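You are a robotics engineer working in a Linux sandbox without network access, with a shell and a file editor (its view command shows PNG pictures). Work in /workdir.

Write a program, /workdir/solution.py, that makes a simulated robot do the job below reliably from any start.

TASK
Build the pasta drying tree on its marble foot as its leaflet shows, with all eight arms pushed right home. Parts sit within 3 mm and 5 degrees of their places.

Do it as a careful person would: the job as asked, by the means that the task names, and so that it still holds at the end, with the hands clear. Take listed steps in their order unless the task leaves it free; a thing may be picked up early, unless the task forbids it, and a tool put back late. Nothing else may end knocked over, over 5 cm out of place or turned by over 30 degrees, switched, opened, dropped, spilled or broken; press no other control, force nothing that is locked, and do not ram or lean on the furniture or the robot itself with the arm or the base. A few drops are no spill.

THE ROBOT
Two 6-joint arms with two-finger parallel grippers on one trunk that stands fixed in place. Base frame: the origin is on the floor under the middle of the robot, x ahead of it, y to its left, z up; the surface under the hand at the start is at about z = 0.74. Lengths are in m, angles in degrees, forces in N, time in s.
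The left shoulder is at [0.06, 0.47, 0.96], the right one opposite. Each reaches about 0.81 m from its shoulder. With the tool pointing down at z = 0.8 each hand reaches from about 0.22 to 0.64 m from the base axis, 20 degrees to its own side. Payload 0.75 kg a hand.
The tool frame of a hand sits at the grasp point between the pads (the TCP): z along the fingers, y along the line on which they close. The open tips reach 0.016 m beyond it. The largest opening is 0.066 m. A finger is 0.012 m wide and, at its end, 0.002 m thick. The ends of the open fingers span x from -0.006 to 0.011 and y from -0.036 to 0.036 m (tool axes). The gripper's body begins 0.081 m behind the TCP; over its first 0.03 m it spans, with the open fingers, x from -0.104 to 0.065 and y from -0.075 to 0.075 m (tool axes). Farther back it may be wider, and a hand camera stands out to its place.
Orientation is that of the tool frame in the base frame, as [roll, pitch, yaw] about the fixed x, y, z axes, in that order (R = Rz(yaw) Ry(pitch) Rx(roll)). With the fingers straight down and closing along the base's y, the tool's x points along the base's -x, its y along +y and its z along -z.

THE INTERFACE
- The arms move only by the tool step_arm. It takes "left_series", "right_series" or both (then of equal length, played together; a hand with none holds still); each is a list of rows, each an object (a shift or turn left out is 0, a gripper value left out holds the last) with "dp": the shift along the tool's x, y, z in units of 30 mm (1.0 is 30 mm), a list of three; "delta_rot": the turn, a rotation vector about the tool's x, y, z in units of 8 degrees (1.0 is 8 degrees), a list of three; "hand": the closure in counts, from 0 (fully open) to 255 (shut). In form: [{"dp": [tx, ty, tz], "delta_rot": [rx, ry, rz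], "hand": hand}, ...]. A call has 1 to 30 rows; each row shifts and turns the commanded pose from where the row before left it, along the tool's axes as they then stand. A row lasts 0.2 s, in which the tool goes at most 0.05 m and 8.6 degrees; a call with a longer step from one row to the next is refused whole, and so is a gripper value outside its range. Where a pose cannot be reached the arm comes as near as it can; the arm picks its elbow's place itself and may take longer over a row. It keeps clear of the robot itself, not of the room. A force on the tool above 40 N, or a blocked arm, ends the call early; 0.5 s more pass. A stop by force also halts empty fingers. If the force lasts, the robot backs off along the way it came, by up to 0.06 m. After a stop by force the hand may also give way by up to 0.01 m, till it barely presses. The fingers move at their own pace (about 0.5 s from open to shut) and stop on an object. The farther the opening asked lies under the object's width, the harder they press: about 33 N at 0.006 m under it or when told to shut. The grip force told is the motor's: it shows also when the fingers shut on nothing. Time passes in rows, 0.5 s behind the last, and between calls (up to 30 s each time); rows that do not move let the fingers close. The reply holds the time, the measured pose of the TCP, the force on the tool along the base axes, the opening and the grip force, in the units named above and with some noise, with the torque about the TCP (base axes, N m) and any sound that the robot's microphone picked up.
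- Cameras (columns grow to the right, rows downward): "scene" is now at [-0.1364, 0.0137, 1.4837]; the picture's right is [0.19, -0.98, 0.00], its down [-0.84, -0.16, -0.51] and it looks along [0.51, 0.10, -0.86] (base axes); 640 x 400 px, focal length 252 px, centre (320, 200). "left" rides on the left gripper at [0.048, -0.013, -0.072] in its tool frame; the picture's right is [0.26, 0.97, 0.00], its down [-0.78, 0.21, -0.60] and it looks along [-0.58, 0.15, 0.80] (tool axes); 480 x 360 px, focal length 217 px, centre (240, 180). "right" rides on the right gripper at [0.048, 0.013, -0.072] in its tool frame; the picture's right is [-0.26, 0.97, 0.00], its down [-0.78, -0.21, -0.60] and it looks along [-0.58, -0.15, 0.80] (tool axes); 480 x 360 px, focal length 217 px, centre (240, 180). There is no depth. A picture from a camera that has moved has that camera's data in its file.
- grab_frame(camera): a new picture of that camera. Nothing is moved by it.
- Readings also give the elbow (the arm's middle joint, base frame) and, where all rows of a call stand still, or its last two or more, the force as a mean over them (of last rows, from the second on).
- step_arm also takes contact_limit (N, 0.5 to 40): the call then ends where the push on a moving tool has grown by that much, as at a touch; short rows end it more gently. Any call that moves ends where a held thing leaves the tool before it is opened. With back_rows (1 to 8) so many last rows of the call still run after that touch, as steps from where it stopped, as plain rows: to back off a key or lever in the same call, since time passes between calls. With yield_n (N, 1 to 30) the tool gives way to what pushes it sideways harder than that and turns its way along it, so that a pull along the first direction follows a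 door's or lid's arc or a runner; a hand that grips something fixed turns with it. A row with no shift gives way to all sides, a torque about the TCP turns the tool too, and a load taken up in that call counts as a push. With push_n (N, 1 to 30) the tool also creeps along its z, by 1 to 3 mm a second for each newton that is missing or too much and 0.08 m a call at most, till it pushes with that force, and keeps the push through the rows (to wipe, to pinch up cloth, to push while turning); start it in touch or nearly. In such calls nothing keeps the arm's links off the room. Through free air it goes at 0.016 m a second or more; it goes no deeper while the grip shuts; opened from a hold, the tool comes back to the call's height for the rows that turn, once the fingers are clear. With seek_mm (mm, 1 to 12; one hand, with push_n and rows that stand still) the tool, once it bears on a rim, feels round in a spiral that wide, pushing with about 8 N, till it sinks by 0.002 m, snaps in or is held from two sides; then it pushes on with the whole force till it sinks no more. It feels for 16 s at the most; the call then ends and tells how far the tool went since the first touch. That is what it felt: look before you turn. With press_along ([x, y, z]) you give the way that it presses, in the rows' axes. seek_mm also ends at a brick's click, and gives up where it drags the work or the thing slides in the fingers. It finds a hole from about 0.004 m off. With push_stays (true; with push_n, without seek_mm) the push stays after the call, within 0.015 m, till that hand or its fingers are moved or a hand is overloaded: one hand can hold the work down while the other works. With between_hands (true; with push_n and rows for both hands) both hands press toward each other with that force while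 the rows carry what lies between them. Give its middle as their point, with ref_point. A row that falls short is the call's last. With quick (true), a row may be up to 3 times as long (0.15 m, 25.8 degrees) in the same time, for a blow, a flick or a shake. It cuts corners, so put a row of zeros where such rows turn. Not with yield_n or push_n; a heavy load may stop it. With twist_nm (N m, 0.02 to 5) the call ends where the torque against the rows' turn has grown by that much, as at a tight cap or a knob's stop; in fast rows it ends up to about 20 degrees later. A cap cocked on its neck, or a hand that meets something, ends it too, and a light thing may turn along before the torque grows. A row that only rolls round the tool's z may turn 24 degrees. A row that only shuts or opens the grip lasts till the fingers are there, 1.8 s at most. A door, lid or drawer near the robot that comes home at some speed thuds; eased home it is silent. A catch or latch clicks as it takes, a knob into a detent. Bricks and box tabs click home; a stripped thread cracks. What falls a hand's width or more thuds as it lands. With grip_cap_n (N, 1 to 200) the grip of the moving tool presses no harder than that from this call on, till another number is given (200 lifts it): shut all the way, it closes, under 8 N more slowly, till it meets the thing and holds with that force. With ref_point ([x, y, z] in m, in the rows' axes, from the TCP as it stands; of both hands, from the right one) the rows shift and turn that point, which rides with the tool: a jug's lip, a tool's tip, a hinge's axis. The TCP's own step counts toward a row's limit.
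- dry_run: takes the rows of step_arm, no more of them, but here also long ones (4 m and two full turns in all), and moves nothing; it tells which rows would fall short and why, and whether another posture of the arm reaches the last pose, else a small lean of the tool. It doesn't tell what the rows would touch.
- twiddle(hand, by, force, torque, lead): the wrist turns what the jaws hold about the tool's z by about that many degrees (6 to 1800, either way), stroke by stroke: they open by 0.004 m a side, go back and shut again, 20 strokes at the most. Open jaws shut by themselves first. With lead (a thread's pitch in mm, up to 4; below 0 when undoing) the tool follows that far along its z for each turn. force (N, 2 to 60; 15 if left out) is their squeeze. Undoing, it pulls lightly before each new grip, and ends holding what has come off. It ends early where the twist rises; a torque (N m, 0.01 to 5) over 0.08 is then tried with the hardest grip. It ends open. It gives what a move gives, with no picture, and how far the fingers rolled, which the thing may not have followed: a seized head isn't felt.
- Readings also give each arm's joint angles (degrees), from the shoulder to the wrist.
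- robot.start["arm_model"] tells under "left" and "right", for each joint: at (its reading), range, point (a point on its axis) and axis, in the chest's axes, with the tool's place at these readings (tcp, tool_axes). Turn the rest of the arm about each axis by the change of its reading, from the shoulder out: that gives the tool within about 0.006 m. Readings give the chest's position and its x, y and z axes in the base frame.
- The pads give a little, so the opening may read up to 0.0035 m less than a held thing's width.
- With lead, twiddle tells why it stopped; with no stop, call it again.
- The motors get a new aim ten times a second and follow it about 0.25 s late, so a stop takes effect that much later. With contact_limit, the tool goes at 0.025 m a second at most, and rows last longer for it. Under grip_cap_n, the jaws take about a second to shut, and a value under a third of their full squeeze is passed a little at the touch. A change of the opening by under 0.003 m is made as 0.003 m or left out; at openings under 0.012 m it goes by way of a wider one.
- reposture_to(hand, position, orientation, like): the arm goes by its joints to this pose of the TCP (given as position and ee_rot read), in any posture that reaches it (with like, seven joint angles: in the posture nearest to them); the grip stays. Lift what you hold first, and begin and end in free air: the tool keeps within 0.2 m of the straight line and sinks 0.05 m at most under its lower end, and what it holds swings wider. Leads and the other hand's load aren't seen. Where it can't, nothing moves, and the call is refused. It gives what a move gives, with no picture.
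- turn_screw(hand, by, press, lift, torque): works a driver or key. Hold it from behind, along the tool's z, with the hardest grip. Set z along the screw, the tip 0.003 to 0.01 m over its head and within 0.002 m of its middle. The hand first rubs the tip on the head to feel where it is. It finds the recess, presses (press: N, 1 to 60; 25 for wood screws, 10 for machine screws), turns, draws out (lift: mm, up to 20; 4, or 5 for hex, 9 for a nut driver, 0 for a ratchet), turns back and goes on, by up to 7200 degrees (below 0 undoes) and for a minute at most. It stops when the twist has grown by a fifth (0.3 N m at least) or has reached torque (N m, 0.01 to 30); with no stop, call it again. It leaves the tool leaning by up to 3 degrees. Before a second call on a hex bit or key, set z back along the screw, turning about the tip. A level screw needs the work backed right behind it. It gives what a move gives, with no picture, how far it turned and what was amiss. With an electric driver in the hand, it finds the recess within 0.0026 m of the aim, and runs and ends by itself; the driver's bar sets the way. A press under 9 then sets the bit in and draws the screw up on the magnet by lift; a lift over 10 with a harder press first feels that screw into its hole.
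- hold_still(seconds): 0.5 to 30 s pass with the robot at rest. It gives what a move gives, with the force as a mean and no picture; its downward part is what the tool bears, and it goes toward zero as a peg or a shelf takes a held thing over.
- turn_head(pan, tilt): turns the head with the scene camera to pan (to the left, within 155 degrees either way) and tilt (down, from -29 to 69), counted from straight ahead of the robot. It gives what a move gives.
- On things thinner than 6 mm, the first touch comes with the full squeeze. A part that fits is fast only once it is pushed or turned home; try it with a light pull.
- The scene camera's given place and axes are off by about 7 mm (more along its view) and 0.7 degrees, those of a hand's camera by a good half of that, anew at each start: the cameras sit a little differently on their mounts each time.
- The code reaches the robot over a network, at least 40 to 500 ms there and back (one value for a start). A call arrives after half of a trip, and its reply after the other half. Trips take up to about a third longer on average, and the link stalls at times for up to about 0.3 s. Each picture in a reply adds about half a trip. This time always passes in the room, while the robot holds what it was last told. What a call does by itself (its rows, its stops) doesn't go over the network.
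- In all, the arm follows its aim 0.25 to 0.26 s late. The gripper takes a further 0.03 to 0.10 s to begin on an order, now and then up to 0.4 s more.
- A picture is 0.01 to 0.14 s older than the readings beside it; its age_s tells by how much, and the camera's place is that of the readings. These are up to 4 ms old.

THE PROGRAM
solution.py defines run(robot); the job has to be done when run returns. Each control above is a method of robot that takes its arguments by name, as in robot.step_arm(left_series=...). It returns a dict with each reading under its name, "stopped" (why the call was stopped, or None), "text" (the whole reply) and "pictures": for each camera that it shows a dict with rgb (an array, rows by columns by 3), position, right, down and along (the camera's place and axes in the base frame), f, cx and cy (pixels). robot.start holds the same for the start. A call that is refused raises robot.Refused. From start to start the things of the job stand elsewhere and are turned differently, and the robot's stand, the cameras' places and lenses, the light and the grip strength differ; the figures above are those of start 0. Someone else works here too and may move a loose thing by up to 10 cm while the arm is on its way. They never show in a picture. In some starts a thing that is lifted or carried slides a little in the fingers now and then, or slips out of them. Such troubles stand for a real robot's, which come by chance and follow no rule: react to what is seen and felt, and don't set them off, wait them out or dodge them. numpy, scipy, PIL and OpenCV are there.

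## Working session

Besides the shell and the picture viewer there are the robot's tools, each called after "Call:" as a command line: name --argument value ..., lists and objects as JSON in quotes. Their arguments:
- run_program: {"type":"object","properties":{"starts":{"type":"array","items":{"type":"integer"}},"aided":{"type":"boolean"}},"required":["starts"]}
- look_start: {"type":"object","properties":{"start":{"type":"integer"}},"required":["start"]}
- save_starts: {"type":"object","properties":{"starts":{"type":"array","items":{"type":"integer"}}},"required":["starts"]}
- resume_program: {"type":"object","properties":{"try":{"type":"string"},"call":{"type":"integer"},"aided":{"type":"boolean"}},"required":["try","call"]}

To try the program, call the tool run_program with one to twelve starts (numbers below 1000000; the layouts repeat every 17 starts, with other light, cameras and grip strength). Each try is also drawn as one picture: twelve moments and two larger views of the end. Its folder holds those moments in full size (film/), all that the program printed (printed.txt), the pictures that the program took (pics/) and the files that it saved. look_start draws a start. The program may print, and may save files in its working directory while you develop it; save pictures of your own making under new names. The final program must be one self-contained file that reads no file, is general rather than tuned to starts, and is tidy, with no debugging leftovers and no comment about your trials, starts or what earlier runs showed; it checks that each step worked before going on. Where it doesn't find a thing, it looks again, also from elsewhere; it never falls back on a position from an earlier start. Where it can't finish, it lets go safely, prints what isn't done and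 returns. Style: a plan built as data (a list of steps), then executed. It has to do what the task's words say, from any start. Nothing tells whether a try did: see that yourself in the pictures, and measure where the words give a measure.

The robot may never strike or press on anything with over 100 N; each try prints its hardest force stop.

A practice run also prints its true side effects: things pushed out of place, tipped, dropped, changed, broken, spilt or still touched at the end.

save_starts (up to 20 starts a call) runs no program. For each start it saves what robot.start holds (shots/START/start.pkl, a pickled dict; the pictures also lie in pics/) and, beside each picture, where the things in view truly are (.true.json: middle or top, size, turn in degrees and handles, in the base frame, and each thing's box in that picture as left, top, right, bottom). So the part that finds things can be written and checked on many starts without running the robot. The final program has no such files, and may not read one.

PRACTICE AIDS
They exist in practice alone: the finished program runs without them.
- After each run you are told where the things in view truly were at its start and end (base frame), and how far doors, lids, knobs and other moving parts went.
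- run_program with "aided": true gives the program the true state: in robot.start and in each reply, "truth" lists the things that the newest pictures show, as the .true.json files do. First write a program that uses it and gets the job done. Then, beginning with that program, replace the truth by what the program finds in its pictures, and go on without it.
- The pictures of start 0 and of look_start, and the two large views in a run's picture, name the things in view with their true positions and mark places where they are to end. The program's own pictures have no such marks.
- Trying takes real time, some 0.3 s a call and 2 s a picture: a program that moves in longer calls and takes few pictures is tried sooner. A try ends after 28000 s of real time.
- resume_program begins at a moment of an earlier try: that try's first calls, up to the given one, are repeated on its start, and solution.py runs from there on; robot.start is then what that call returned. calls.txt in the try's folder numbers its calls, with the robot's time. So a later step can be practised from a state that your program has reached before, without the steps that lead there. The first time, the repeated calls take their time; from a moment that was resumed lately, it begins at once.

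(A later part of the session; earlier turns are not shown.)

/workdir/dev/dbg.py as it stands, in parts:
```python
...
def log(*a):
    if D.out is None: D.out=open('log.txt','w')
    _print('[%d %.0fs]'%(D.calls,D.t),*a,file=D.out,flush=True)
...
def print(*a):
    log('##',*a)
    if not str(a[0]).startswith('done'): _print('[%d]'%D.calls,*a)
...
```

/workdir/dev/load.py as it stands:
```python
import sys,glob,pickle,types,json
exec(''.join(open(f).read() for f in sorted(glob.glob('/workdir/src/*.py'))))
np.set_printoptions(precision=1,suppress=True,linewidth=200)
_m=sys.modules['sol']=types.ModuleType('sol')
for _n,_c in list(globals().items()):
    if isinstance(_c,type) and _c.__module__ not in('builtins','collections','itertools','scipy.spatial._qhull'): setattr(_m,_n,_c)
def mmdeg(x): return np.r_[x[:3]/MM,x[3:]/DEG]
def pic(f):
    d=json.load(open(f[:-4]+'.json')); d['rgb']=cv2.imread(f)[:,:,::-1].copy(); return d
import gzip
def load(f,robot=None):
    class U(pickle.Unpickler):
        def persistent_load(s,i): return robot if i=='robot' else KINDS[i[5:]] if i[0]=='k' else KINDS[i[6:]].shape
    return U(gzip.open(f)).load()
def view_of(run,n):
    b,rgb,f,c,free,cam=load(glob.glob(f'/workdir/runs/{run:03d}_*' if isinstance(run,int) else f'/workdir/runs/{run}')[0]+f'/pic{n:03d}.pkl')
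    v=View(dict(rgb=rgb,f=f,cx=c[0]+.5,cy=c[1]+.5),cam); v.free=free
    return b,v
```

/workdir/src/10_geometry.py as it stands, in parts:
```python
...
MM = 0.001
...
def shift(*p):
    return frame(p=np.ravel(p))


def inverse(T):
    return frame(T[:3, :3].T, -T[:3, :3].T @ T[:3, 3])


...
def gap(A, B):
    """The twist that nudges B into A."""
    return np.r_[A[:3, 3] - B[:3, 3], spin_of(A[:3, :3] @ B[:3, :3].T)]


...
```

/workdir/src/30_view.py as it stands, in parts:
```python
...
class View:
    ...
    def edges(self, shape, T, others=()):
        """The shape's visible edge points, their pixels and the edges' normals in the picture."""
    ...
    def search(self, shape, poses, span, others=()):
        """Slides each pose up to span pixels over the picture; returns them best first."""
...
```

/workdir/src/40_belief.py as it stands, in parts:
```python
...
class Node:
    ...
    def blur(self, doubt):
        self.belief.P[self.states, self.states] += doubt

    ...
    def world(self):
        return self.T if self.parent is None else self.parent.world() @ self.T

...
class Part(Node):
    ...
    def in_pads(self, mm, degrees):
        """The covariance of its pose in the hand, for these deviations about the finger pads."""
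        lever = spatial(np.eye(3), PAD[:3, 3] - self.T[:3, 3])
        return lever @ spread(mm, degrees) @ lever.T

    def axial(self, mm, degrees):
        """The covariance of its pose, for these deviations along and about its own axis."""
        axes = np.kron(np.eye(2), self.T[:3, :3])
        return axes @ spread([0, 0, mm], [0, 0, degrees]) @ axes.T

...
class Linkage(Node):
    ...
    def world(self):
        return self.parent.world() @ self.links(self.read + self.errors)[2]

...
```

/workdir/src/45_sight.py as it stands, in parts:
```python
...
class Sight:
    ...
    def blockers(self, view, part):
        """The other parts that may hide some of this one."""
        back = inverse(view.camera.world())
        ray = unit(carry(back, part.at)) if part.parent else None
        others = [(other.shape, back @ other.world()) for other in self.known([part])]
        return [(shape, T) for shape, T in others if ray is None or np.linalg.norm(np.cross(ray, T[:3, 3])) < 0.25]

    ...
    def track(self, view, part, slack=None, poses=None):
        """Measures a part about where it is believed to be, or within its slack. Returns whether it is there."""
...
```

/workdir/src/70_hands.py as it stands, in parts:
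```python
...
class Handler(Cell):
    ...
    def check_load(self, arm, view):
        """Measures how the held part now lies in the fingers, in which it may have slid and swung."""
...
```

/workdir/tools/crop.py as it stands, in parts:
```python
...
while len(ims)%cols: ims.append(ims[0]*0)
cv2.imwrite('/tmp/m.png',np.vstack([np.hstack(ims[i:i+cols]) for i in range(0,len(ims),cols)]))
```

```bash
cd /workdir; sed -n '/make room/,/bring the foot within reach$/p' runs/022_start10/log.txt | cut -c1-160; echo; sed -n '/make room/,/done: bring the foot within reach$/p' runs/022_start9/log.txt | cut -c1-160
```

```text
[43 102s] ## done: make room for the tree
[43 102s]   workplace [480.  50. 740.] foot [594.6  87.  740. ] table [385. 755. 755.]
[47 116s]  pic 15 left
[47 116s]      track foot OK 0.99/97 [-0.2 -0.4  0.3  0.  -0.1  2.2]
[48 119s]    settle left 1 [ 2.   0.3  0.5 -0.   0.1  0.2]
[49 119s]  pic 16 left
[49 119s]      track foot OK 0.99/92 [ 0.   0.7 -0.3  0.1  0.   0.8]
[53 125s]    settle left 4 [ 0.7  0.8 -0.9  0.2  0.2  0. ]
[55 128s]   GRASPED left foot w 15.8 tilt 35 [ 0.1  0.   0.3  0.  -0.2 -0. ] q [-45.  63.  46.  38.  54. -67.]
[56 132s]    TEXT step_arm ['stopped in row 13 (left hand): the held thing left the tool; the commanded pose is now the measured one']
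[57 133s] ## trouble (bring the foot within reach): the foot slipped from the left hand
[59 138s]  pic 17 left
[59 138s]      track column OK 0.97/337 [ 0.  -0.7  0.  -0.1  0.1 -0. ]
[59 138s]      track spacer OK 0.95/186 [ 0.1  0.   0.2  0.  -0.1 -0.1]
[59 138s]      track arm 4 OK 0.79/87 0.79/85 [-0.6 -3.2  0.3 -0.   0.  -0.3]
[59 138s]      track arm 5 OK 0.91/158 [-0.8  0.5  0.3 -0.  -0.   0.5]
[59 138s]      track arm 8 OK 0.96/164 [-0.1 -1.1 -0.1  0.   0.   0.3]
[59 138s]      ident foot NO 1.00/48 [559.6  81.8 739.8]
[59 138s]      ident foot NO 1.00/48 [559.6  81.7 739.8]
[59 138s]      ident foot NO 1.00/48 [559.6  81.8 739.8]
[59 138s]      ident foot NO 1.00/48 [559.6  81.7 739.8]
[61 143s]  pic 18 scene
[63 148s]  pic 19 left
[63 148s]      track column OK 0.84/287 [ 0.6  0.2  0.3 -0.  -0.1  0. ]
[63 148s]      track dark hub OK 0.95/268 [ 1.4  0.9  0.  -0.3  0.2 -0.2]
[63 148s]      track spacer OK 0.95/149 [-0.1  0.1 -0.1  0.  -0.   0.1]
[63 148s]      track teal hub OK 0.86/271 [-0.1  0.2  0.2  0.  -0.   0. ]
[63 148s]      track arm 1 OK 0.73/112 0.71/112 [-1.6 -1.4 -0.1  0.   0.   0.2]
[63 148s]      track arm 2 OK 0.93/92 [-0.4 -0.5  0.1 -0.   0.   0.1]
[63 148s]      ident foot OK 0.89/111 [559.2  82.4 740. ]
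[63 148s]   workplace [490.  60. 740.] foot [559.2  82.4 740. ] table [385. 755. 755.]
[66 153s]  pic 20 left
[66 153s]      track foot OK 0.95/99 [-0.5 -0.2 -0.5  0.  -0.   0. ]
[67 156s]    settle left 1 [-1.2 -0.7  0.8 -0.1  0.1 -0.2]
[68 156s]  pic 21 left
[68 156s]      track foot OK 0.97/100 [ 0.2  0.2  0.2  0.  -0.  -0.1]
[68 156s]      track foot OK 0.98/100 [ 0.   0.   0.   0.  -0.  -0.7]
[68 156s]      reconsider foot [-0.   0.   0.   0.  -0.  -0.1]
[70 160s]    settle left 2 [ 0.6 -0.6  0.9 -0.1  0.1  0.3]
[72 163s]   GRASPED left foot w 15.8 tilt 35 [ 0.4 -0.   0.4 -0.   0.1  0. ] q [-48.  55.  61.  41.  46. -70.]
[73 166s]    TEXT step_arm ['stopped in row 12 (left hand): the held thing left the tool; the commanded pose is now the measured one']
[74 167s] ## trouble (bring the foot within reach): the foot slipped from the left hand
[76 172s]  pic 22 left
[76 172s]      track column OK 0.97/337 [ 0.2 -0.7  0.2 -0.   0.  -0.1]
[76 172s]      track spacer OK 0.98/161 [-0.2  0.1  0.3  0.  -0.   0. ]
[76 172s]      track arm 8 OK 0.98/150 [ 1.  -0.1 -0.  -0.  -0.   0.1]
[76 172s]      ident foot NO 0.98/54 [531.6  74.9 740. ]
[76 172s]      ident foot NO 0.98/51 [531.6  75.  740.1]
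[76 172s]      ident foot NO 0.98/53 [531.6  74.9 740. ]
[76 172s]      ident foot NO 0.98/54 [531.6  74.9 740. ]
[76 172s]      ident foot NO 0.98/51 [531.6  75.  740.1]
[76 172s]      ident foot NO 0.98/53 [531.6  74.9 740. ]
[78 177s]  pic 23 scene
[80 182s]  pic 24 left
[80 182s]      track column OK 0.93/244 [ 0.3  0.5  0.2 -0.1 -0.   0.2]
[80 182s]      track dark hub OK 0.91/261 [ 0.5  0.5 -0.5 -0.1  0.1 -0.2]
[80 182s]      track spacer OK 0.91/204 [ 0.1 -0.1  0.1  0.  -0.  -0. ]
[80 182s]      track teal hub OK 0.87/236 [ 0.2 -0.1  0.1  0.  -0.   0.1]
[80 182s]      track arm 1 OK 0.81/118 [ 0.1  0.1  0.2 -0.   0.   0.1]
[80 182s]      track arm 2 OK 0.90/128 [-0.3 -0.4  0.2 -0.   0.   0.1]
[80 182s]      track arm 3 OK 0.95/108 [-0.4 -0.6  0.3 -0.   0.   0.1]
[80 182s]      track arm 6 OK 0.89/90 [-0.1 -0.1 -0.   0.  -0.   0. ]
[80 182s]      ident foot OK 0.94/112 [531.2  75.3 740. ]
[80 182s]   workplace [490.  60. 740.] foot [531.2  75.3 740. ] table [385. 755. 755.]
[83 188s]  pic 25 left
[83 188s]      track foot OK 0.98/100 [-1.2  0.5 -0.7  0.2  0.1  0.2]
[84 190s]    settle left 1 [ 0.2  1.5  0.3  0.1 -0.   0. ]
[85 190s]  pic 26 left
[85 190s]      track foot OK 0.98/92 [ 0.4 -0.6  0.7 -0.1 -0.1 -0.1]
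[86 192s]    settle left 1 [-0.9 -0.1 -0.5 -0.   0.1 -0.1]
[88 196s]   GRASPED left foot w 15.8 tilt 35 [ 1.5 -0.   1.3  0.   0.3  0. ] q [-50.  51.  69.  44.  42. -72.]
[95 209s]  pic 27 left
[95 209s]      track foot OK 0.98/105 [ 6.8 -1.2 -0.3 -0.1 -0.3 -0. ]
[97 214s]  pic 28 left
[97 214s]      track foot OK 0.97/101 [-0.4 -0.5 -0.1 -0.1  0.1  0.1]
[97 214s]      track foot OK 0.97/100 [ 0.  -0.  -0.   0.   0.  -0.6]
[97 214s]      reconsider foot [ 0.  -0.  -0.   0.   0.   0.2]
[97 214s] ## done: bring the foot within reach

[41 97s] ## done: make room for the tree
[41 97s]   workplace [420. -10. 740.] foot [ 530.1 -199.5  740. ] table [330. 705. 705.]
[44 108s]  pic 15 left
[44 108s]      track column OK 0.86/166 [ 4.8 -3.3  3.  -0.3  0.7  1.7]
[45 110s]    settle left 1 [-0.7 -0.7  1.  -0.1 -0.1  0. ]
[46 110s]  pic 16 left
[46 110s]      track column OK 0.81/157 [ 0.2 -0.3 -0.4 -0.1  0.1  0.2]
[48 114s]    settle left 2 [ 0.3 -0.   0.2 -0.   0.1 -0. ]
[48 114s] ## trouble (bring the foot within reach): the left arm can't reach a pose
[48 114s]   workplace [420. -10. 740.] foot [ 529.8 -200.7  740. ] table [330. 705. 705.]
[51 125s]  pic 17 right
[51 125s]      track column OK 0.73/245 0.74/246 [-1.5  3.   3.6  0.5 -0.2  0.6]
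[52 128s]    settle right 1 [ 0.8  1.   2.   0.1 -0.2 -0.3]
[53 128s]  pic 18 right
[53 128s]      track column OK 0.82/170 [-0.3 -0.1 -0.6  0.1  0.1 -0.1]
[55 131s]    settle right 2 [ 0.1  0.3  1.   0.1 -0.2  0.2]
[57 134s]   GRASPED right column w 33.3 tilt 45 [-1.2 -0.   0.2 -0.   0.   0. ] q [ 30.  61.  49.  47.  60. -89.]
[58 137s]   SET DOWN column [390. 140. 740.]
[61 146s]  pic 19 right
[61 146s]      track column OK 0.99/94 0.99/94 [-0.4 -0.4  0.1  0.1 -0.4  0. ]
[62 148s]    settle right 1 [-0.1 -0.4 -0.5 -0.3 -0.  -0.1]
[63 150s]    push right [-0.7  0.2  0.3 -0.1 -0.1  0.3] F [-1.2  2.   5.3] other [0. 0. 0.] dq10 [ 0 -1  2  0 -2 -2] [-1  1  1 -1 -1  1] off 
[67 154s]  pic 20 right
[67 154s]      track column OK 0.89/183 [ 0.6 -0.6 -1.3 -0.1  0.1 -2.8]
[71 165s]  pic 21 right
[71 165s]      track foot OK 0.90/105 [ 2.8 -1.5  1.   0.4 -0.3 -0.3]
[72 167s]    settle right 1 [-0.5 -0.2 -1.1 -0.1  0.2 -0.2]
[73 167s]  pic 22 right
[73 167s]      track foot OK 0.88/97 [ 0.  -0.5 -0.4  0.1  0.  -0.2]
[74 169s]    settle right 1 [ 0.  -0.4 -0.1  0.   0.  -0.4]
[76 172s]   GRASPED right foot w 15.8 tilt 35 [ 0.4 -0.  -0.3 -0.   0.1  0. ] q [ 21.  38.  96.  52.  30. -89.]
[84 197s]  pic 23 left
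[84 197s]      track foot NO 0.23/101 0.36/89 [419.4  -9.  740. ]
[84 197s]      ident foot OK 0.96/91 [421.3 -40.4 740. ]
[84 197s] ## trouble (bring the foot within reach): the foot was not seen where it should be
[84 197s]   workplace [420. -10. 740.] foot [421.3 -40.4 740. ] table [330. 705. 705.]
[87 203s]  pic 24 left
[87 203s]      track foot OK 1.00/91 [-1.3 -0.8  0.5 -0.3  0.1 -0.3]
[88 206s]    settle left 1 [-0.9  0.7 -0.3  0.1 -0.1 -0. ]
[89 206s]  pic 25 left
[89 206s]      track foot OK 0.99/82 [-0.2 -0.1 -0.2  0.   0.  -0.2]
[91 209s]    settle left 2 [ 0.5 -0.  -1.1  0.1 -0.1 -0. ]
[93 212s]   GRASPED left foot w 15.8 tilt 25 [ 0.4  0.   0.3  0.  -0.1 -0. ] q [-51.  52.  63. -19.  47.  52.]
[99 223s]  pic 26 left
[99 223s]      track foot OK 0.97/96 [ 1.8 -2.4 -0.1 -0.2 -0.1 -0.4]
[101 227s]  pic 27 left
[101 227s]      track foot OK 1.00/83 [-1.1 -0.3 -0.1 -0.   0.3 -0.2]
[101 227s] ## done: bring the foot within reach
```

```bash
cd /workdir; cat > /tmp/d.py <<'E'
exec(open('dev/load.py').read())
import re,os
pairs=[]
for run in sorted(glob.glob('runs/022_start*')):
    n=None; ref=None; lines=open(run+'/log.txt').read().split('\n')
    for i,l in enumerate(lines):
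        m=re.search(r' pic (\d+) (\w+)',l)
        if m:
            n=int(m[1])
            if m[2]=='left' and 'TURNED' in lines[i-1] or m[2]=='left' and 'GRASPED left' in lines[i-1]: ref=n
            elif m[2]=='left' and ref and 'track arm' in lines[i+2]: pairs.append((os.path.basename(run),ref,n)); ref=None
print(len(pairs)); ims=[]
for run,r,n in pairs:
    b,v=view_of(run,n); b0,v0=view_of(run,r)
    part=b.right.load
    b.check_load(b.left,v)
    v.tones=150*v.tones/v0.tones; v.slopes=None
    part.blur(part.in_pads([0.7, 0.1, 0.7], [0.1, 0.7, 0.1]) + part.axial(3, 0))
    T = inverse(b.left.camera.world()) @ part.world()
    fits=[]; bf=b.best_fit
    b.best_fit=lambda *a:(fits.append(bf(*a)),fits[-1])[1]
    before=inverse(b.left.load.world())@part.world()@part.end
    ok=b.track(v, part, part.axial(12, 0), [T @ shift(0, 0, slide * MM) for slide in range(-15, 36, 5)])
    after=inverse(b.left.load.world())@part.world()@part.end
    print(run,n,ok,' '.join('%.2f/%d'%(f.share,f.count) for f in fits),mmdeg(gap(inverse(before)@after,np.eye(4))))
    T = inverse(b.left.camera.world()) @ part.world()
    px=v.edges(part.shape,T,b.blockers(v,part))[1]
    im=cv2.resize(np.clip(v.tones[:,:,::-1],0,255).astype(np.uint8),None,fx=2,fy=2,interpolation=cv2.INTER_CUBIC)
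    for p in px: cv2.circle(im,tuple(int(x) for x in np.round((p+0.5)*2-0.5)),1,(0,0,255),-1)
    ims.append(im[::-1,::-1][170:370,500:770])
while len(ims)%7: ims.append(ims[0]*0)
cv2.imwrite('/tmp/m.png',np.vstack([np.hstack(ims[i:i+7]) for i in range(0,len(ims),7)]))
E
python /tmp/d.py
```

```text
39
022_start10 47 True 0.87/46 0.87/46 [ 1.1  0.1 -1.   0.1 -1.3  0. ]
022_start10 56 True 0.84/51 0.84/51 [ 1.2  1.  -0.6  0.1 -0.8 -0.1]
022_start10 65 True 0.91/47 0.91/47 [ 0.7  0.5  1.   0.1 -1.1 -0.1]
022_start10 74 True 0.85/47 0.81/47 [ 2.8  1.   1.5  0.2 -1.  -0. ]
022_start10 97 True 0.73/49 0.80/49 [ 1.5  0.3  0.6  0.1 -0.6 -0. ]
022_start10 106 True 0.96/48 0.96/48 [ 1.3  1.3  0.5  0.2 -0.4 -0. ]
022_start10 115 True 1.00/49 1.00/49 [ 1.7  1.2 -0.1  0.1 -0.4 -0. ]
022_start10 124 True 0.89/45 0.91/45 [ 5.8  1.9 -1.   0.2 -1.6 -0. ]
022_start3 39 True 0.98/52 0.96/53 [-0.8  0.4  2.1 -0.2 -0.9  0. ]
022_start3 48 True 0.77/53 0.81/53 [-0.1  0.3  1.4 -0.1 -0.2 -0. ]
022_start3 57 True 0.94/51 0.92/51 [ 0.3 -0.4  0.8  0.1 -0.5  0.1]
022_start3 66 True 1.00/54 1.00/54 [ 1.  -0.2  0.8  0.1 -0.6  0. ]
022_start3 88 True 0.94/52 0.94/52 [ 0.3  0.  -0.1 -0.  -0.4 -0. ]
022_start3 97 True 0.76/54 0.76/54 [ 0.4 -0.1  0.4  0.1 -0.5 -0. ]
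022_start3 109 True 0.91/56 0.91/56 [ 0.4  0.4  0.2  0.1 -0.2 -0. ]
022_start3 118 True 0.94/53 0.94/53 [ 1.4 -0.3 -0.   0.1 -0.6  0. ]
022_start4 42 True 0.98/47 0.98/47 [ 4.1 -4.2  0.6  0.5 -2.9  0.5]
022_start4 51 True 1.00/56 1.00/56 [ 2.   0.9  0.6  0.1 -1.8 -0.2]
022_start4 60 True 0.97/58 0.97/58 [ 4.5  0.6 -0.4  0.3 -2.6 -0. ]
022_start4 69 True 0.96/49 0.96/49 [ 5.3  1.3  0.5  0.4 -2.9 -0.1]
022_start4 104 True 0.98/53 0.98/53 [-2.2 -0.7 -0.  -0.1  0.2  0.1]
022_start4 113 True 0.88/50 0.88/50 [ 1.4 -0.2 -0.9  0.  -0.1  0. ]
022_start4 122 True 0.92/52 0.92/52 [ 1.2 -0.2 -1.1  0.  -0.3  0.1]
022_start4 131 True 0.96/51 0.96/51 [ 1.2  0.1 -0.   0.  -0.6 -0. ]
022_start6 39 True 0.93/41 0.93/41 [ 2.8 -0.5  1.5  0.3 -1.3  0.1]
022_start6 48 True 0.96/49 0.96/49 [ 2.7  0.8 -0.3  0.2 -1.  -0. ]
022_start6 57 True 0.89/53 0.89/53 [ 1.   0.1  0.5  0.2 -1.1 -0.1]
022_start6 66 True 0.91/47 0.91/47 [ 3.7  1.5  0.6  0.4 -1.9 -0.1]
022_start6 92 True 0.89/45 0.91/45 [ 2.5  0.8 -1.7  0.3 -1.8 -0.1]
022_start6 101 True 0.87/53 0.87/53 [-1.6 -0.1  0.1 -0.   0.  -0. ]
022_start6 111 True 0.70/47 0.78/51 [-0.2 -0.1 -0.1  0.  -0.4 -0. ]
022_start6 120 True 0.86/51 0.80/54 [-1.9 -0.4 -0.8  0.1 -0.7  0.1]
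022_start8 37 True 0.86/44 0.78/58 [ 0.3 -0.9 -1.9  0.1 -0.3  0.2]
022_start9 46 True 0.63/49 0.61/49 [ 0.7  1.   0.2  0.  -0.  -0. ]
022_start9 55 True 0.98/59 0.98/59 [ 3.1  1.7 -6.8  0.2 -2.7 -0.1]
022_start9 64 True 0.98/45 0.98/45 [ 1.6  0.4  3.   0.2 -1.9 -0. ]
022_start9 73 True 0.92/49 0.92/49 [-0.2  0.1  2.5  0.1 -1.  -0.1]
022_start9 99 True 0.94/35 0.74/53 [ 8.4  1.9 10.8  0.9 -2.7  0. ]
022_start9 131 True 0.95/41 0.90/50 [-3.  -1.1  4.2 -0.1 -0.3  0.1]
```

View /tmp/m.png

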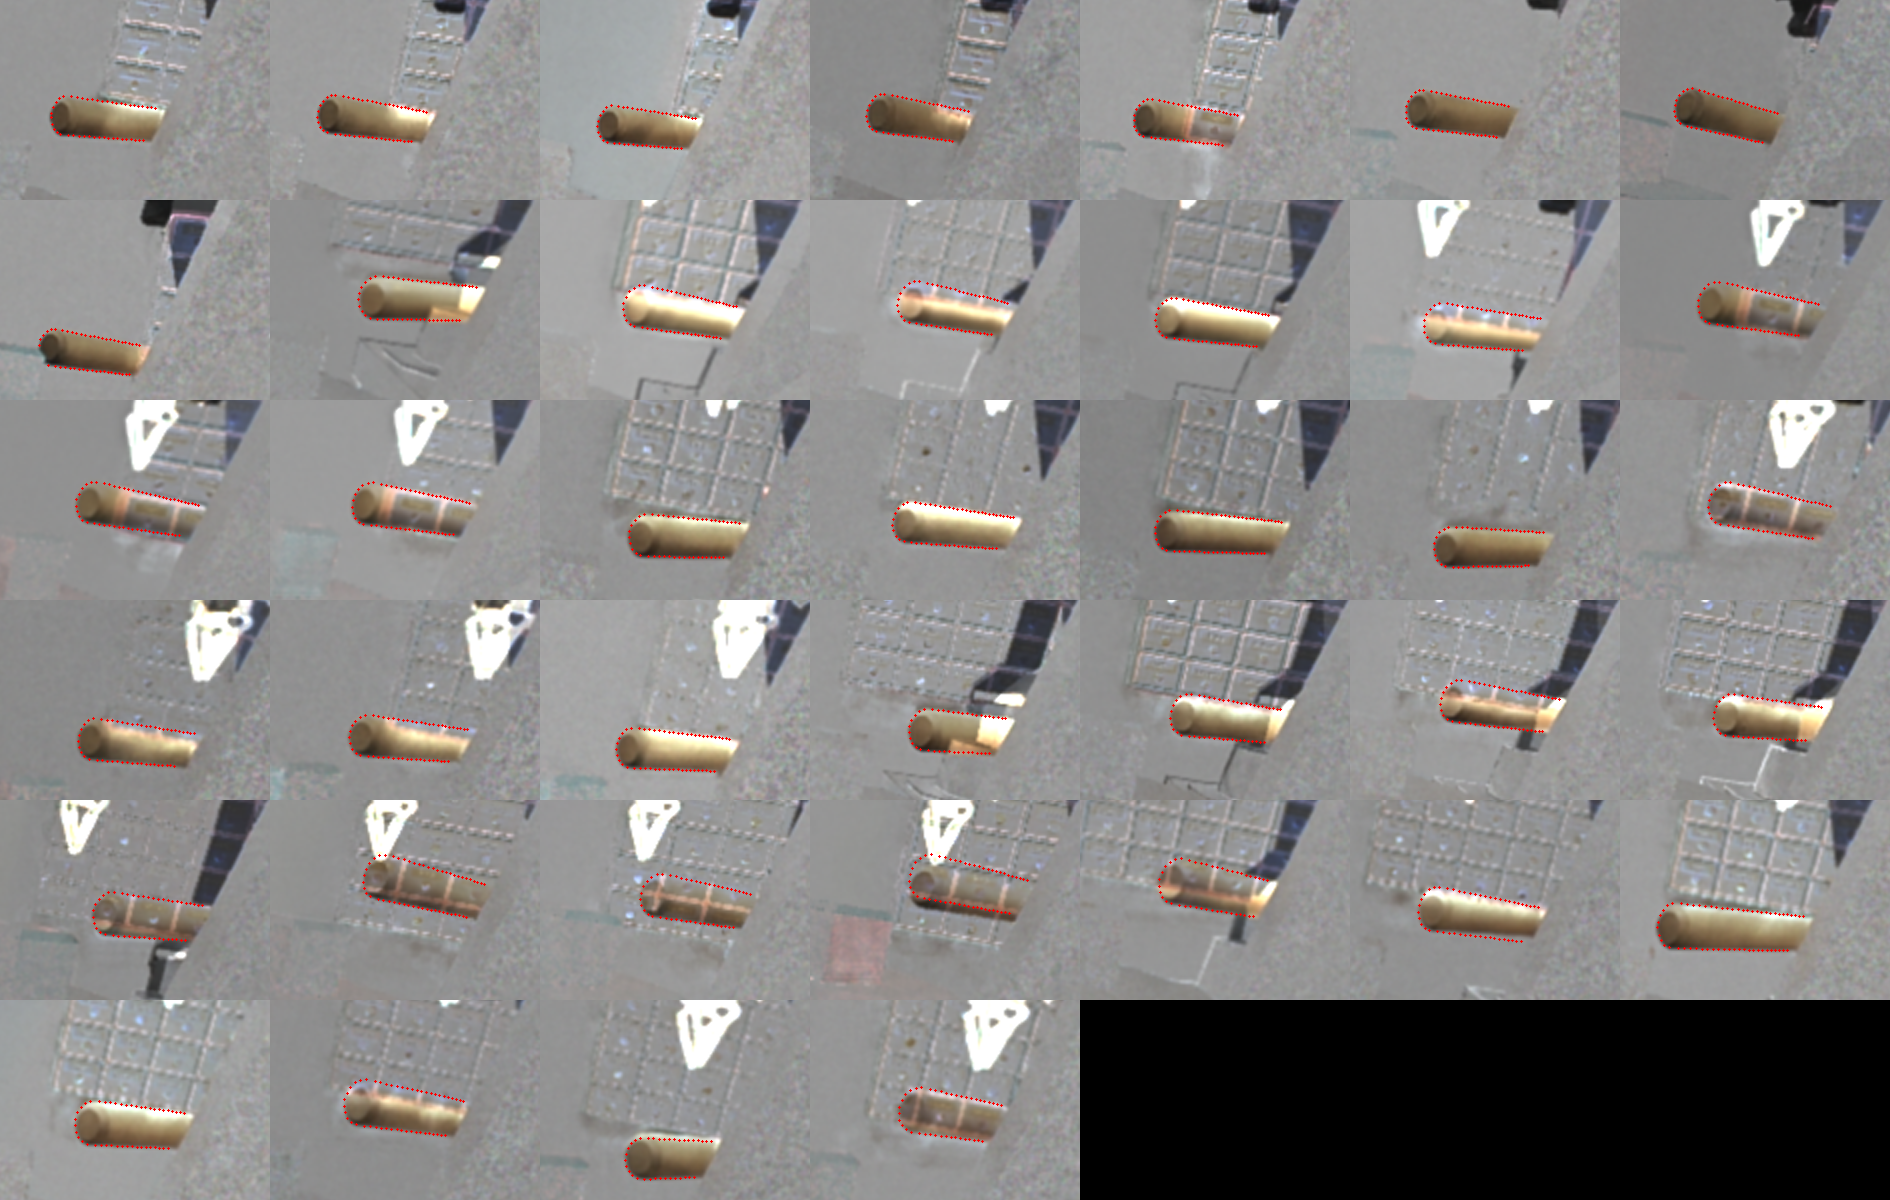

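```bash
cd /workdir; python - <<'E'
import cv2,numpy as np,re,glob,os
ims=[]
for run in sorted(glob.glob('runs/02[02]_start*')):
    L=open(run+'/log.txt').read().split('\n'); k=0; tilt=None
    for i,l in enumerate(L):
        m=re.search(r'GRASPED right arm \d w [\d.]+ tilt (\d+)',l)
        if m: tilt=m[1]
        m=re.search(r' pic (\d+) right',l)
        if m and tilt:
            if k in (0,5):
                im=cv2.imread(run+'/fit%03d.jpg'%int(m[1]))[360:720,330:750]; im=cv2.resize(im,None,fx=.9,fy=.9,interpolation=cv2.INTER_AREA)
                cv2.putText(im,run[5:]+' t'+tilt,(4,16),0,0.55,(0,255,255),2); ims.append(im)
            k+=1; tilt=None
while len(ims)%5: ims.append(ims[0]*0)
cv2.imwrite('/tmp/m.png',np.vstack([np.hstack(ims[i:i+5]) for i in range(0,len(ims),5)]))
E
grep -h "calibrate right" runs/02[02]*/log.txt
```

```text
[5 5s]   calibrate right True [ 46.1  13.2 -68.7]
[5 5s]   calibrate right True [ 51.8  17.8 -79.1]
[5 5s]   calibrate right True [ 47.1  10.3 -71.3]
[5 5s]   calibrate right True [ 39.6  17.3 -67.5]
[5 6s]   calibrate right True [ 53.9  13.5 -74.5]
[5 5s]   calibrate right True [ 48.7  13.4 -76.8]
[5 5s]   calibrate right True [ 47.8  14.5 -70.5]
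[5 6s]   calibrate right True [ 52.8  13.1 -77.8]
[5 5s]   calibrate right True [ 47.6  14.4 -72.5]
[5 5s]   calibrate right True [ 53.3   9.6 -72.6]
[5 5s]   calibrate right True [ 39.7  11.6 -70.6]
[5 5s]   calibrate right True [ 39.5  17.3 -67.5]
```

View /tmp/m.png

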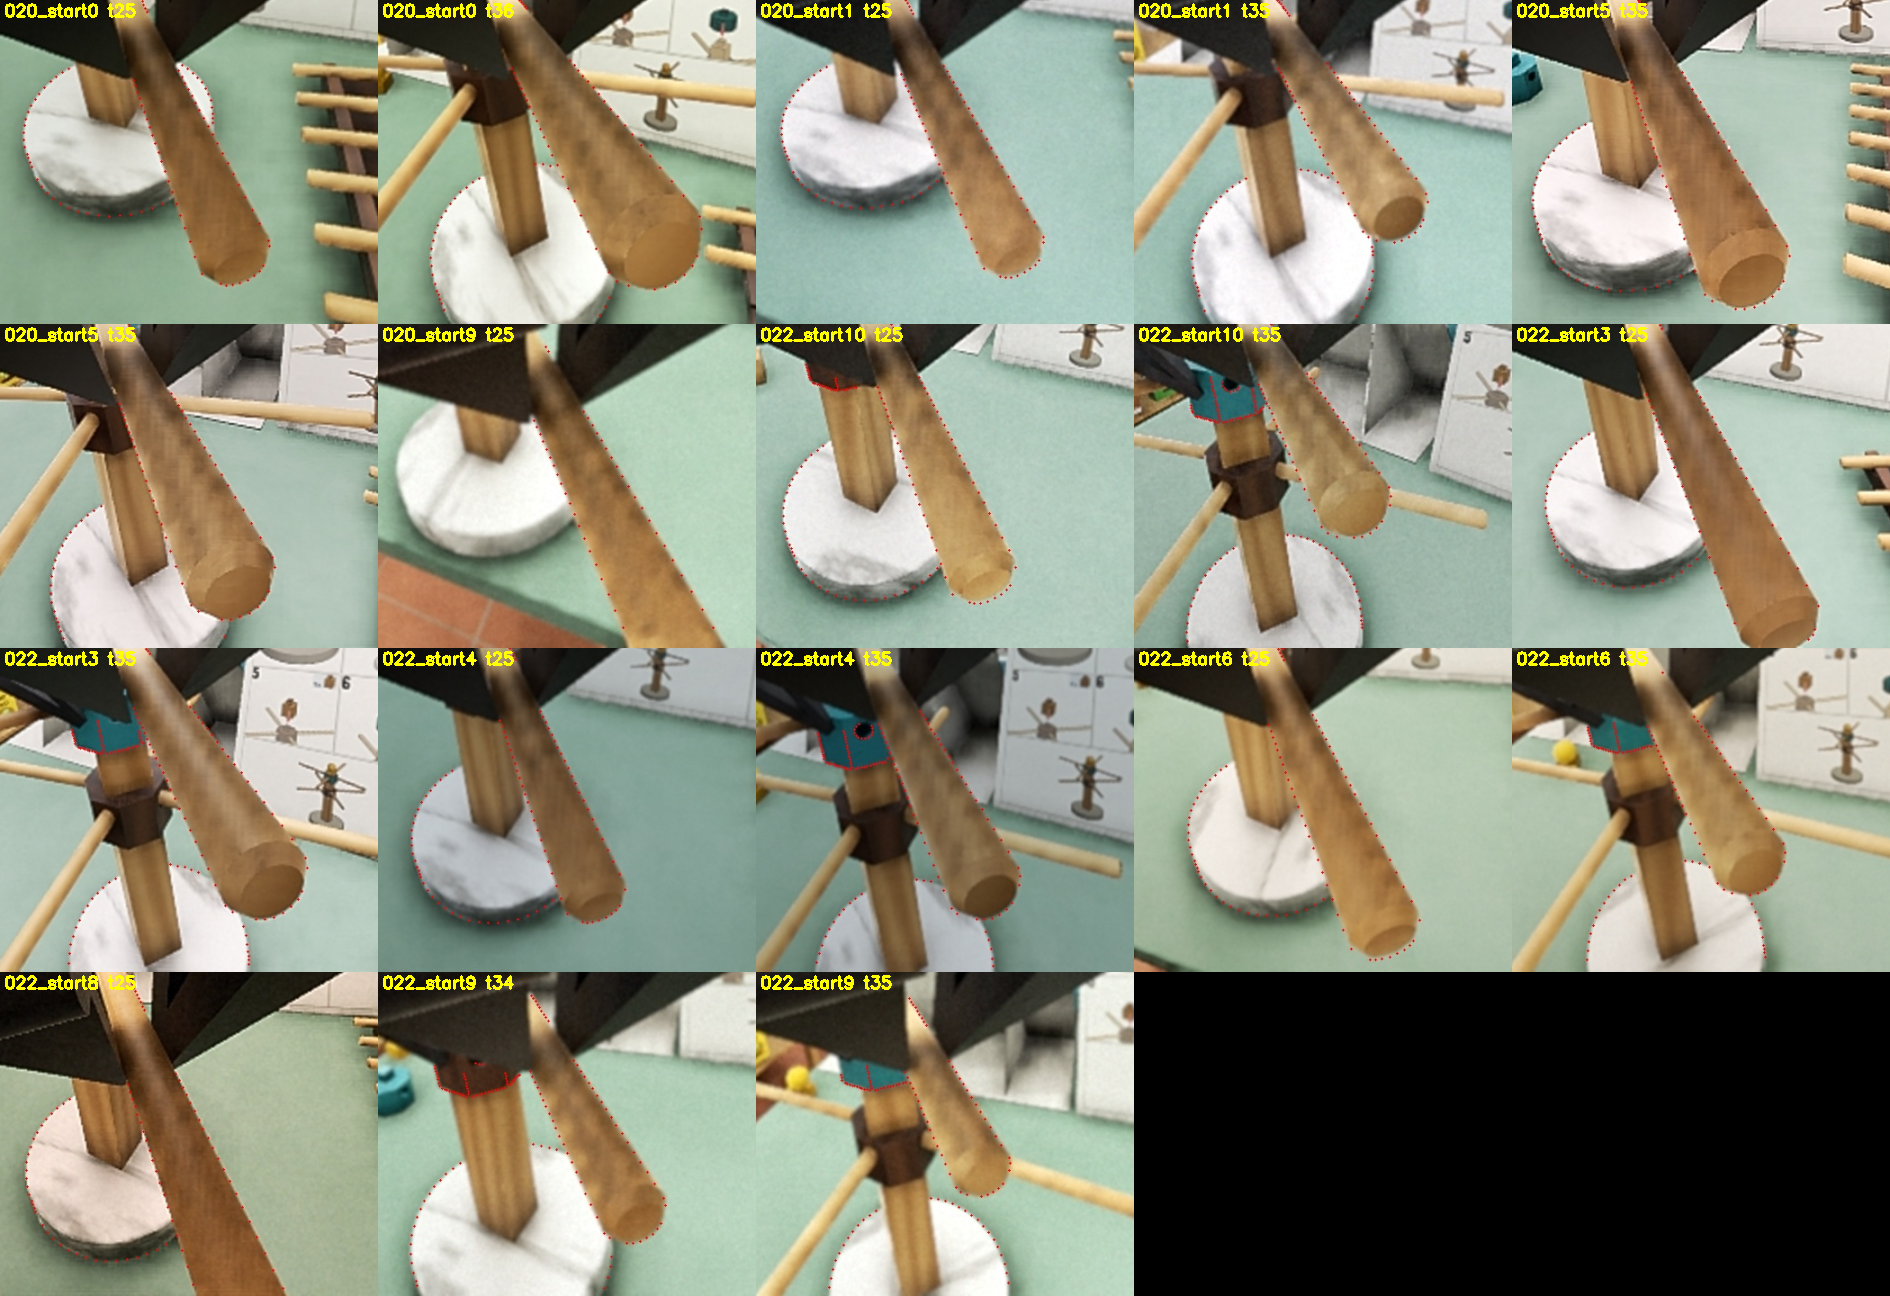

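```bash
cd /workdir; cat tools/ed.py; grep -A4 "GRASPED right arm" runs/022_start9/log.txt | grep -E "GRASPED|track arm" | cut -c1-150; grep -h "reconsider arm" runs/022*/log.txt | cut -c1-90 | awk '{print}' | head -60
```

```text
def sub(p,a,b,n=1):
    p='/workdir/'+p; s=open(p).read()
    assert s.count(a)>=1,(p,a)
    assert n==0 or s.count(a)==n,(p,a,s.count(a))
    open(p,'w').write(s.replace(a,b))
def between(p,a,b,new):
    p='/workdir/'+p; s=open(p).read()
    assert s.count(a)==1,(p,a,s.count(a)); i=s.index(a); j=s.index(b,i) if b else len(s)
    open(p,'w').write(s[:i]+new+s[j:])
[175 357s]   GRASPED right arm 7 w 8.3 tilt 34 [ 0.5  0.1  2.4  0.  -0.   0.1] q [ -13.   27.  121.   35.   55. -125.]
[179 369s]      track arm 7 OK 0.47/51 0.98/54 [15.1 10.6 -5.7  2.6 -3.8  0.5]
[219 453s]   GRASPED right arm 8 w 8.6 tilt 25 [ 0.   0.   0.1 -0.   0.2  0. ] q [  -9.   24.  124.   38.   42. -129.]
[223 464s]      track arm 8 OK 0.89/44 0.89/46 [ 0.5  0.6 -3.5  1.7 -2.2  0.6]
[266 552s]   GRASPED right arm 6 w 8.6 tilt 35 [ 0.1 -0.   0.8 -0.  -0.  -0. ] q [ 30.  38.  99. -34.  66. 141.]
[269 560s]      track arm 6 OK 0.53/49 0.90/49 [15.7 12.9 -5.8  2.  -2.4  0.4]
[314 652s]   GRASPED right arm 5 w 8.6 tilt 35 [-0.  -0.   0.1 -0.   0.1 -0. ] q [ -12.   36.  105.   41.   56. -130.]
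[318 663s]      track arm 5 OK 0.65/48 0.86/49 [12.  10.  -4.5  0.9 -1.1  0.2]
[431 859s]   GRASPED right arm 4 w 8.6 tilt 29 [-0.6  0.1  0.1  0.   0.   0. ] q [  -8.   31.  111.   47.   37. -138.]
[435 870s]      track arm 4 OK 0.65/48 0.84/50 [ 1.2  0.4 -6.6  0.1 -0.3  0.3]
[488 966s]   GRASPED right arm 1 w 8.6 tilt 35 [ 0.7 -0.1  4.8 -0.  -0.  -0.1] q [ 25.  51.  71. -35.  75. 130.]
[491 975s]      track arm 1 OK 0.51/53 0.94/48 [19.6 15.8 -2.8  3.1 -3.9  0.2]
[567 1124s]   GRASPED right arm 3 w 8.6 tilt 25 [-0.5 -0.  -1.2 -0.  -0.  -0. ] q [ 18.  54.  63. -26.  73. 120.]
[570 1132s]      track arm 3 OK 0.60/42 0.88/51 [ 9.5  8.  -6.4  0.7 -0.8  0.3]
[672 1306s]   GRASPED right arm 3 w 8.6 tilt 33 [-1.7 -0.1  5.6 -0.1  0.  -0.1] q [ 23.  60.  53. -32.  83. 123.]
[675 1313s]      track arm 3 OK 0.57/51 0.82/49 [15.7 12.9 -3.1  4.  -4.8  0. ]
[163 332s]      reconsider arm 8 [ 0.  -0.2  5.2  0.  -0.  -1.2]
[33 86s]      reconsider arm 7 [  0.    0.  -21.2   0.    0.   -0. ]
[37 96s]      reconsider arm 8 [ 0.  -0.1 14.9 -0.  -0.   0.1]
[18 42s]      reconsider arm 4 [-0.   0.2 13.7  0.1  0.  -0.8]
[28 75s]      reconsider arm 8 [-0.  -0.1  7.5  0.   0.   1.1]
[154 380s]      reconsider arm 4 [-0.   0.   5.3 -0.  -0.  -1.5]
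[156 384s]      reconsider arm 4 [-0.   0.   2.   0.  -0.  -0.2]
[205 502s]      reconsider arm 7 [-0.   0.   2.9  0.  -0.  -0.4]
[137 292s]      reconsider arm 8 [-0.  -0.  -4.4 -0.  -0.  -0.9]
[181 399s]      reconsider arm 4 [-0.  -0.  -2.8 -0.  -0.  -0.3]
[227 506s]      reconsider arm 3 [-0.   0.   2.9 -0.   0.  -0.1]
[273 614s]      reconsider arm 1 [-0.   0.   3.5 -0.   0.   0. ]
[437 950s]      reconsider arm 5 [-0.  -0.   3.2 -0.   0.  -0. ]
[492 1072s]      reconsider arm 6 [-0.  -0.   3.9  0.  -0.  -0.2]
[539 1180s]      reconsider arm 7 [-0.  -0.1 -3.5  0.  -0.  -0.5]
[541 1182s]      reconsider arm 7 [-0.   0.   6.9 -0.  -0.  -0.1]
[44 97s]      reconsider arm 1 [ -0.    0.1 -20.7   0.    0.   -1. ]
[256 600s]      reconsider arm 2 [  0.   -0.1 -33.   -0.    0.    0.3]
[10 13s]      reconsider arm 2 [ -0.   -0.1 -10.1  -0.   -0.   -0. ]
[18 37s]      reconsider arm 5 [ 0.  -0.1  0.  -0.  -0.   0.2]
[18 37s]      reconsider arm 8 [ 0.   0.  17.6  0.  -0.  -0.3]
[10 12s]      reconsider arm 1 [-11.1   6.4  -3.2  -0.2  -0.9   3.5]
[20 42s]      reconsider arm 5 [-1.2  0.6  2.3  3.2  7.5  1.3]
[21 42s]      reconsider arm 7 [-6.6 -0.5  4.2  1.2 13.5 11.9]
[169 348s]      reconsider arm 7 [-0.4 -0.1 11.3 -0.2  1.6 -1.3]
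[171 350s]      reconsider arm 7 [ 0.7  0.6 10.8 -0.1  0.5 -4.9]
[212 444s]      reconsider arm 8 [-0.   0.  13.2  0.   0.  -0.3]
[259 542s]      reconsider arm 6 [-0.4  0.1  4.4  0.   0.4 -0.4]
[307 642s]      reconsider arm 5 [-0.  -0.   5.8 -0.1  0.2  0.4]
[309 644s]      reconsider arm 5 [ 0.5  0.1 18.3 -1.7  6.3  0.2]
[425 850s]      reconsider arm 4 [-0.  -0.  16.2 -0.  -0.  -0.5]
[427 853s]      reconsider arm 4 [ 0.   0.   2.2 -0.   0.   0.1]
[483 959s]      reconsider arm 1 [ 0.  -0.2 18.  -0.   0.   0.1]
[665 1296s]      reconsider arm 3 [-0.4 -0.1  2.4 -0.   0.3  0.2]
[669 1300s]      reconsider arm 3 [ 0.1 -0.2 12.  -0.1  0.2 -0.4]
[758 1452s]      reconsider arm 3 [-0.7 -0.1  2.7 -0.   0.3 -0.2]
```

```bash
cd /workdir; grep -B12 "GRASPED right arm" runs/022_start9/log.txt | grep -E "pic|track|recons|GRASP" | cut -c1-120 | head -50; grep -E "arm" runs/022_start9/log.txt | head -40 | cut -c1-120
```

```text
[166 340s]  pic 42 left
[166 340s]      track dark hub OK 0.86/211 0.87/211 [ 0.3  0.1  1.3  0.4 -0.3  0.9]
[169 348s]  pic 43 right
[169 348s]      track arm 7 OK 0.94/127 0.97/120 [-1.9 -5.1 -1.7  8.8 -0.7 -2.4]
[169 348s]      track arm 7 OK 0.95/111 [-0.2 -2.7  0.6  1.7  1.2  0. ]
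[169 348s]      reconsider arm 7 [-0.4 -0.1 11.3 -0.2  1.6 -1.3]
[171 350s]  pic 44 right
[171 350s]      track arm 7 OK 0.94/164 [ 0.3  5.  -2.4  1.3  6.6 -0.6]
[171 350s]      track arm 7 OK 0.90/147 [ 0.2  1.2 -0.9  0.9  4.9 -0.2]
[171 350s]      reconsider arm 7 [ 0.7  0.6 10.8 -0.1  0.5 -4.9]
[175 357s]   GRASPED right arm 7 w 8.3 tilt 34 [ 0.5  0.1  2.4  0.  -0.   0.1] q [ -13.   27.  121.   35.   55. -125.]
[210 437s]  pic 51 left
[210 437s]      track dark hub OK 0.89/196 0.89/196 [ 0.6  0.6  0.3  0.7 -0.5  2.2]
[212 444s]  pic 52 right
[212 444s]      track arm 8 OK 0.91/152 [-0.8  0.5  3.7  0.2  0.  -0.2]
[212 444s]      track arm 8 OK 0.99/144 [-0.1  2.9  2.1  0.2  0.3 -0. ]
[212 444s]      reconsider arm 8 [-0.   0.  13.2  0.   0.  -0.3]
[214 446s]  pic 53 right
[214 446s]      track arm 8 OK 0.97/152 [-0.5 -1.2  0.7 -0.1 -0.8  0. ]
[219 453s]   GRASPED right arm 8 w 8.6 tilt 25 [ 0.   0.   0.1 -0.   0.2  0. ] q [  -9.   24.  124.   38.   42. -129.]
[256 533s]  pic 60 left
[256 533s]      track dark hub OK 0.91/184 0.91/184 [ 0.5  0.6  0.2  0.6 -0.5  2. ]
[259 542s]  pic 61 right
[259 542s]      track arm 6 OK 0.96/156 [ 0.7  2.2  0.1 -0.1  0.1 -0.5]
[259 542s]      track arm 6 OK 0.95/150 [ 0.  -1.2  0.5 -0.3 -0.4 -0. ]
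[259 542s]      reconsider arm 6 [-0.4  0.1  4.4  0.   0.4 -0.4]
[261 544s]  pic 62 right
[261 544s]      track arm 6 OK 0.90/153 [ 0.1  0.7 -0.6 -0.4  0.6  0. ]
[266 552s]   GRASPED right arm 6 w 8.6 tilt 35 [ 0.1 -0.   0.8 -0.  -0.  -0. ] q [ 30.  38.  99. -34.  66. 141.]
[305 635s]  pic 69 left
[305 635s]      track dark hub OK 0.89/183 0.90/183 [ 0.6  1.   0.1  0.6 -0.5  2.3]
[307 642s]  pic 70 right
[307 642s]      track arm 5 OK 0.91/130 [-0.1  0.2  1.4  3.3  0.2  1.8]
[307 642s]      track arm 5 OK 0.92/123 [ 0.   0.3  0.1  0.2 -0.4  0.2]
[307 642s]      reconsider arm 5 [-0.  -0.   5.8 -0.1  0.2  0.4]
[309 644s]  pic 71 right
[309 644s]      track arm 5 OK 0.82/162 [-0.7  1.3  0.8  1.3  0.6  0.2]
[309 644s]      track arm 5 OK 0.77/141 1.00/137 [ 0.1 -0.4 -0.4  6.3 -0.6  1.6]
[309 644s]      reconsider arm 5 [ 0.5  0.1 18.3 -1.7  6.3  0.2]
[314 652s]   GRASPED right arm 5 w 8.6 tilt 35 [-0.  -0.   0.1 -0.   0.1 -0. ] q [ -12.   36.  105.   41.   56. -130.]
[423 842s]  pic 95 left
[423 842s]      track teal hub OK 0.89/224 0.89/224 [ 0.3  0.5  0.6  0.1 -0.2  0.9]
[425 850s]  pic 96 right
[425 850s]      track arm 4 OK 0.89/119 [-3.7  1.9  1.4  0.1  0.3  0.4]
[425 850s]      track arm 4 OK 0.97/112 [-0.5 -2.1  0.8 -0.1  0.4 -0. ]
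[425 850s]      reconsider arm 4 [-0.  -0.  16.2 -0.  -0.  -0.5]
[427 853s]  pic 97 right
[427 853s]      track arm 4 OK 0.98/149 [-0.9 -0.8 -0.3 -0.2 -0.3 -0.1]
[427 853s]      track arm 4 OK 0.99/147 [-0.1  0.6  0.3 -0.  -0.1 -0. ]
[427 853s]      reconsider arm 4 [ 0.   0.   2.2 -0.   0.   0.1]
[10 12s]      ident arm 1 NO 0.65/133 [ 577.5 -396.2  761.6]
[10 12s]      track arm 1 OK 0.70/125 0.97/119 [-6.6 -0.2 12.   0.8  3.5  0.3]
[10 12s]      reconsider arm 1 [-11.1   6.4  -3.2  -0.2  -0.9   3.5]
[10 12s]      ident arm 1 OK 0.70/125 0.97/119 [ 537.1 -408.1  772.1]
[10 12s]      ident arm 2 NO 0.94/101 [ 610.3 -443.6  762. ]
[10 12s]      ident arm 2 NO 0.81/114 [ 507.3 -410.2  762.2]
[10 12s]      ident arm 2 NO 0.96/104 [ 473.1 -409.5  762.9]
[15 25s]      ident arm 2 NO 0.62/154 [594.9 328.6 761.8]
[15 25s]      ident arm 2 NO 0.78/154 [694.  344.6 760.1]
[17 29s]      ident arm 2 NO 0.94/83 [624.  -85.8 761.2]
[17 29s]      ident arm 2 NO 0.60/103 [658.3 324.3 760.8]
[20 42s]      track arm 1 OK 0.80/164 [ 2.5 -6.4 -0.8 -3.6  1.4 -2.2]
[20 42s]      ident arm 2 OK 0.85/164 [ 606.8 -414.8  761. ]
[20 42s]      ident arm 3 OK 0.73/164 [ 572.6 -411.7  761. ]
[20 42s]      ident arm 4 OK 0.85/164 [ 502.  -408.3  761. ]
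[20 42s]      track arm 5 OK 0.68/164 0.79/164 [-0.6  0.6  1.3 -7.4  1.7 -3.3]
[20 42s]      reconsider arm 5 [-1.2  0.6  2.3  3.2  7.5  1.3]
[20 42s]      ident arm 5 OK 0.68/164 0.79/164 [ 467.1 -403.3  762.2]
[20 42s]      ident arm 6 OK 0.74/141 [ 432.7 -404.1  761. ]
[20 42s]      ident arm 7 NO 0.74/121 [ 396.7 -401.   761.7]
[21 42s]      track arm 1 OK 0.71/164 0.75/164 [-0.6 -0.1 -0.5  0.5  0.5  0.3]
[21 42s]      track arm 2 OK 0.77/164 0.79/164 [-0.9  0.1 -0.3 -0.1  0.1 -0.1]
[21 42s]      track arm 3 OK 0.69/164 0.76/164 [-0.1 -0.4 -2.7  0.1  1.9 -0. ]
[21 42s]      track arm 4 OK 0.82/164 [-0.8 -0.1 -0.1 -0.1  0.   0.1]
[21 42s]      track arm 5 OK 0.79/164 0.88/164 [-3.5  0.6  4.6 -5.6 -0.3 -2.1]
[21 42s]      track arm 6 OK 0.69/139 0.89/133 [-4.2  4.2 10.4 -0.8 -1.9 -0.1]
[21 42s]      track arm 7 OK 0.73/162 0.95/164 [  0.5   2.3   6.9 -12.7  12.9  -1.3]
[21 42s]      reconsider arm 7 [-6.6 -0.5  4.2  1.2 13.5 11.9]
[21 42s]      ident arm 7 OK 0.73/162 0.95/164 [ 362.  -395.7  767.6]
[21 42s]      ident arm 8 NO 0.63/156 [ 394.1 -435.9  761.8]
[23 56s]      track arm 1 OK 0.87/164 [ 1.3 -0.7 -0.   0.  -2.2  0.3]
[23 56s]      track arm 2 OK 0.84/164 [-0.8 -0.   0.   0.  -0.   0.1]
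[23 56s]      track arm 3 OK 0.81/162 [ 0.2  0.3 -0.   0.2  0.2  0.2]
[23 56s]      track arm 4 OK 0.76/164 0.78/164 [-0.1  0.3  0.   0.   0.   0.1]
[23 56s]      track arm 5 OK 0.90/143 [  2.7  -0.7  -6.   -0.2 -18.5   5.4]
[23 56s]      track arm 6 OK 0.93/119 [ 1.7 -1.5 -5.   2.  -1.   0.7]
[23 56s]      track arm 7 OK 0.90/164 0.98/164 [ 1.3  0.4  2.5 -0.9 -7.9  4. ]
[23 56s]      ident arm 8 OK 0.86/162 [ 396.7 -400.7  761. ]
[48 114s] ## trouble (bring the foot within reach): the left arm can't reach a pose
[169 348s]      track arm 7 OK 0.94/127 0.97/120 [-1.9 -5.1 -1.7  8.8 -0.7 -2.4]
```

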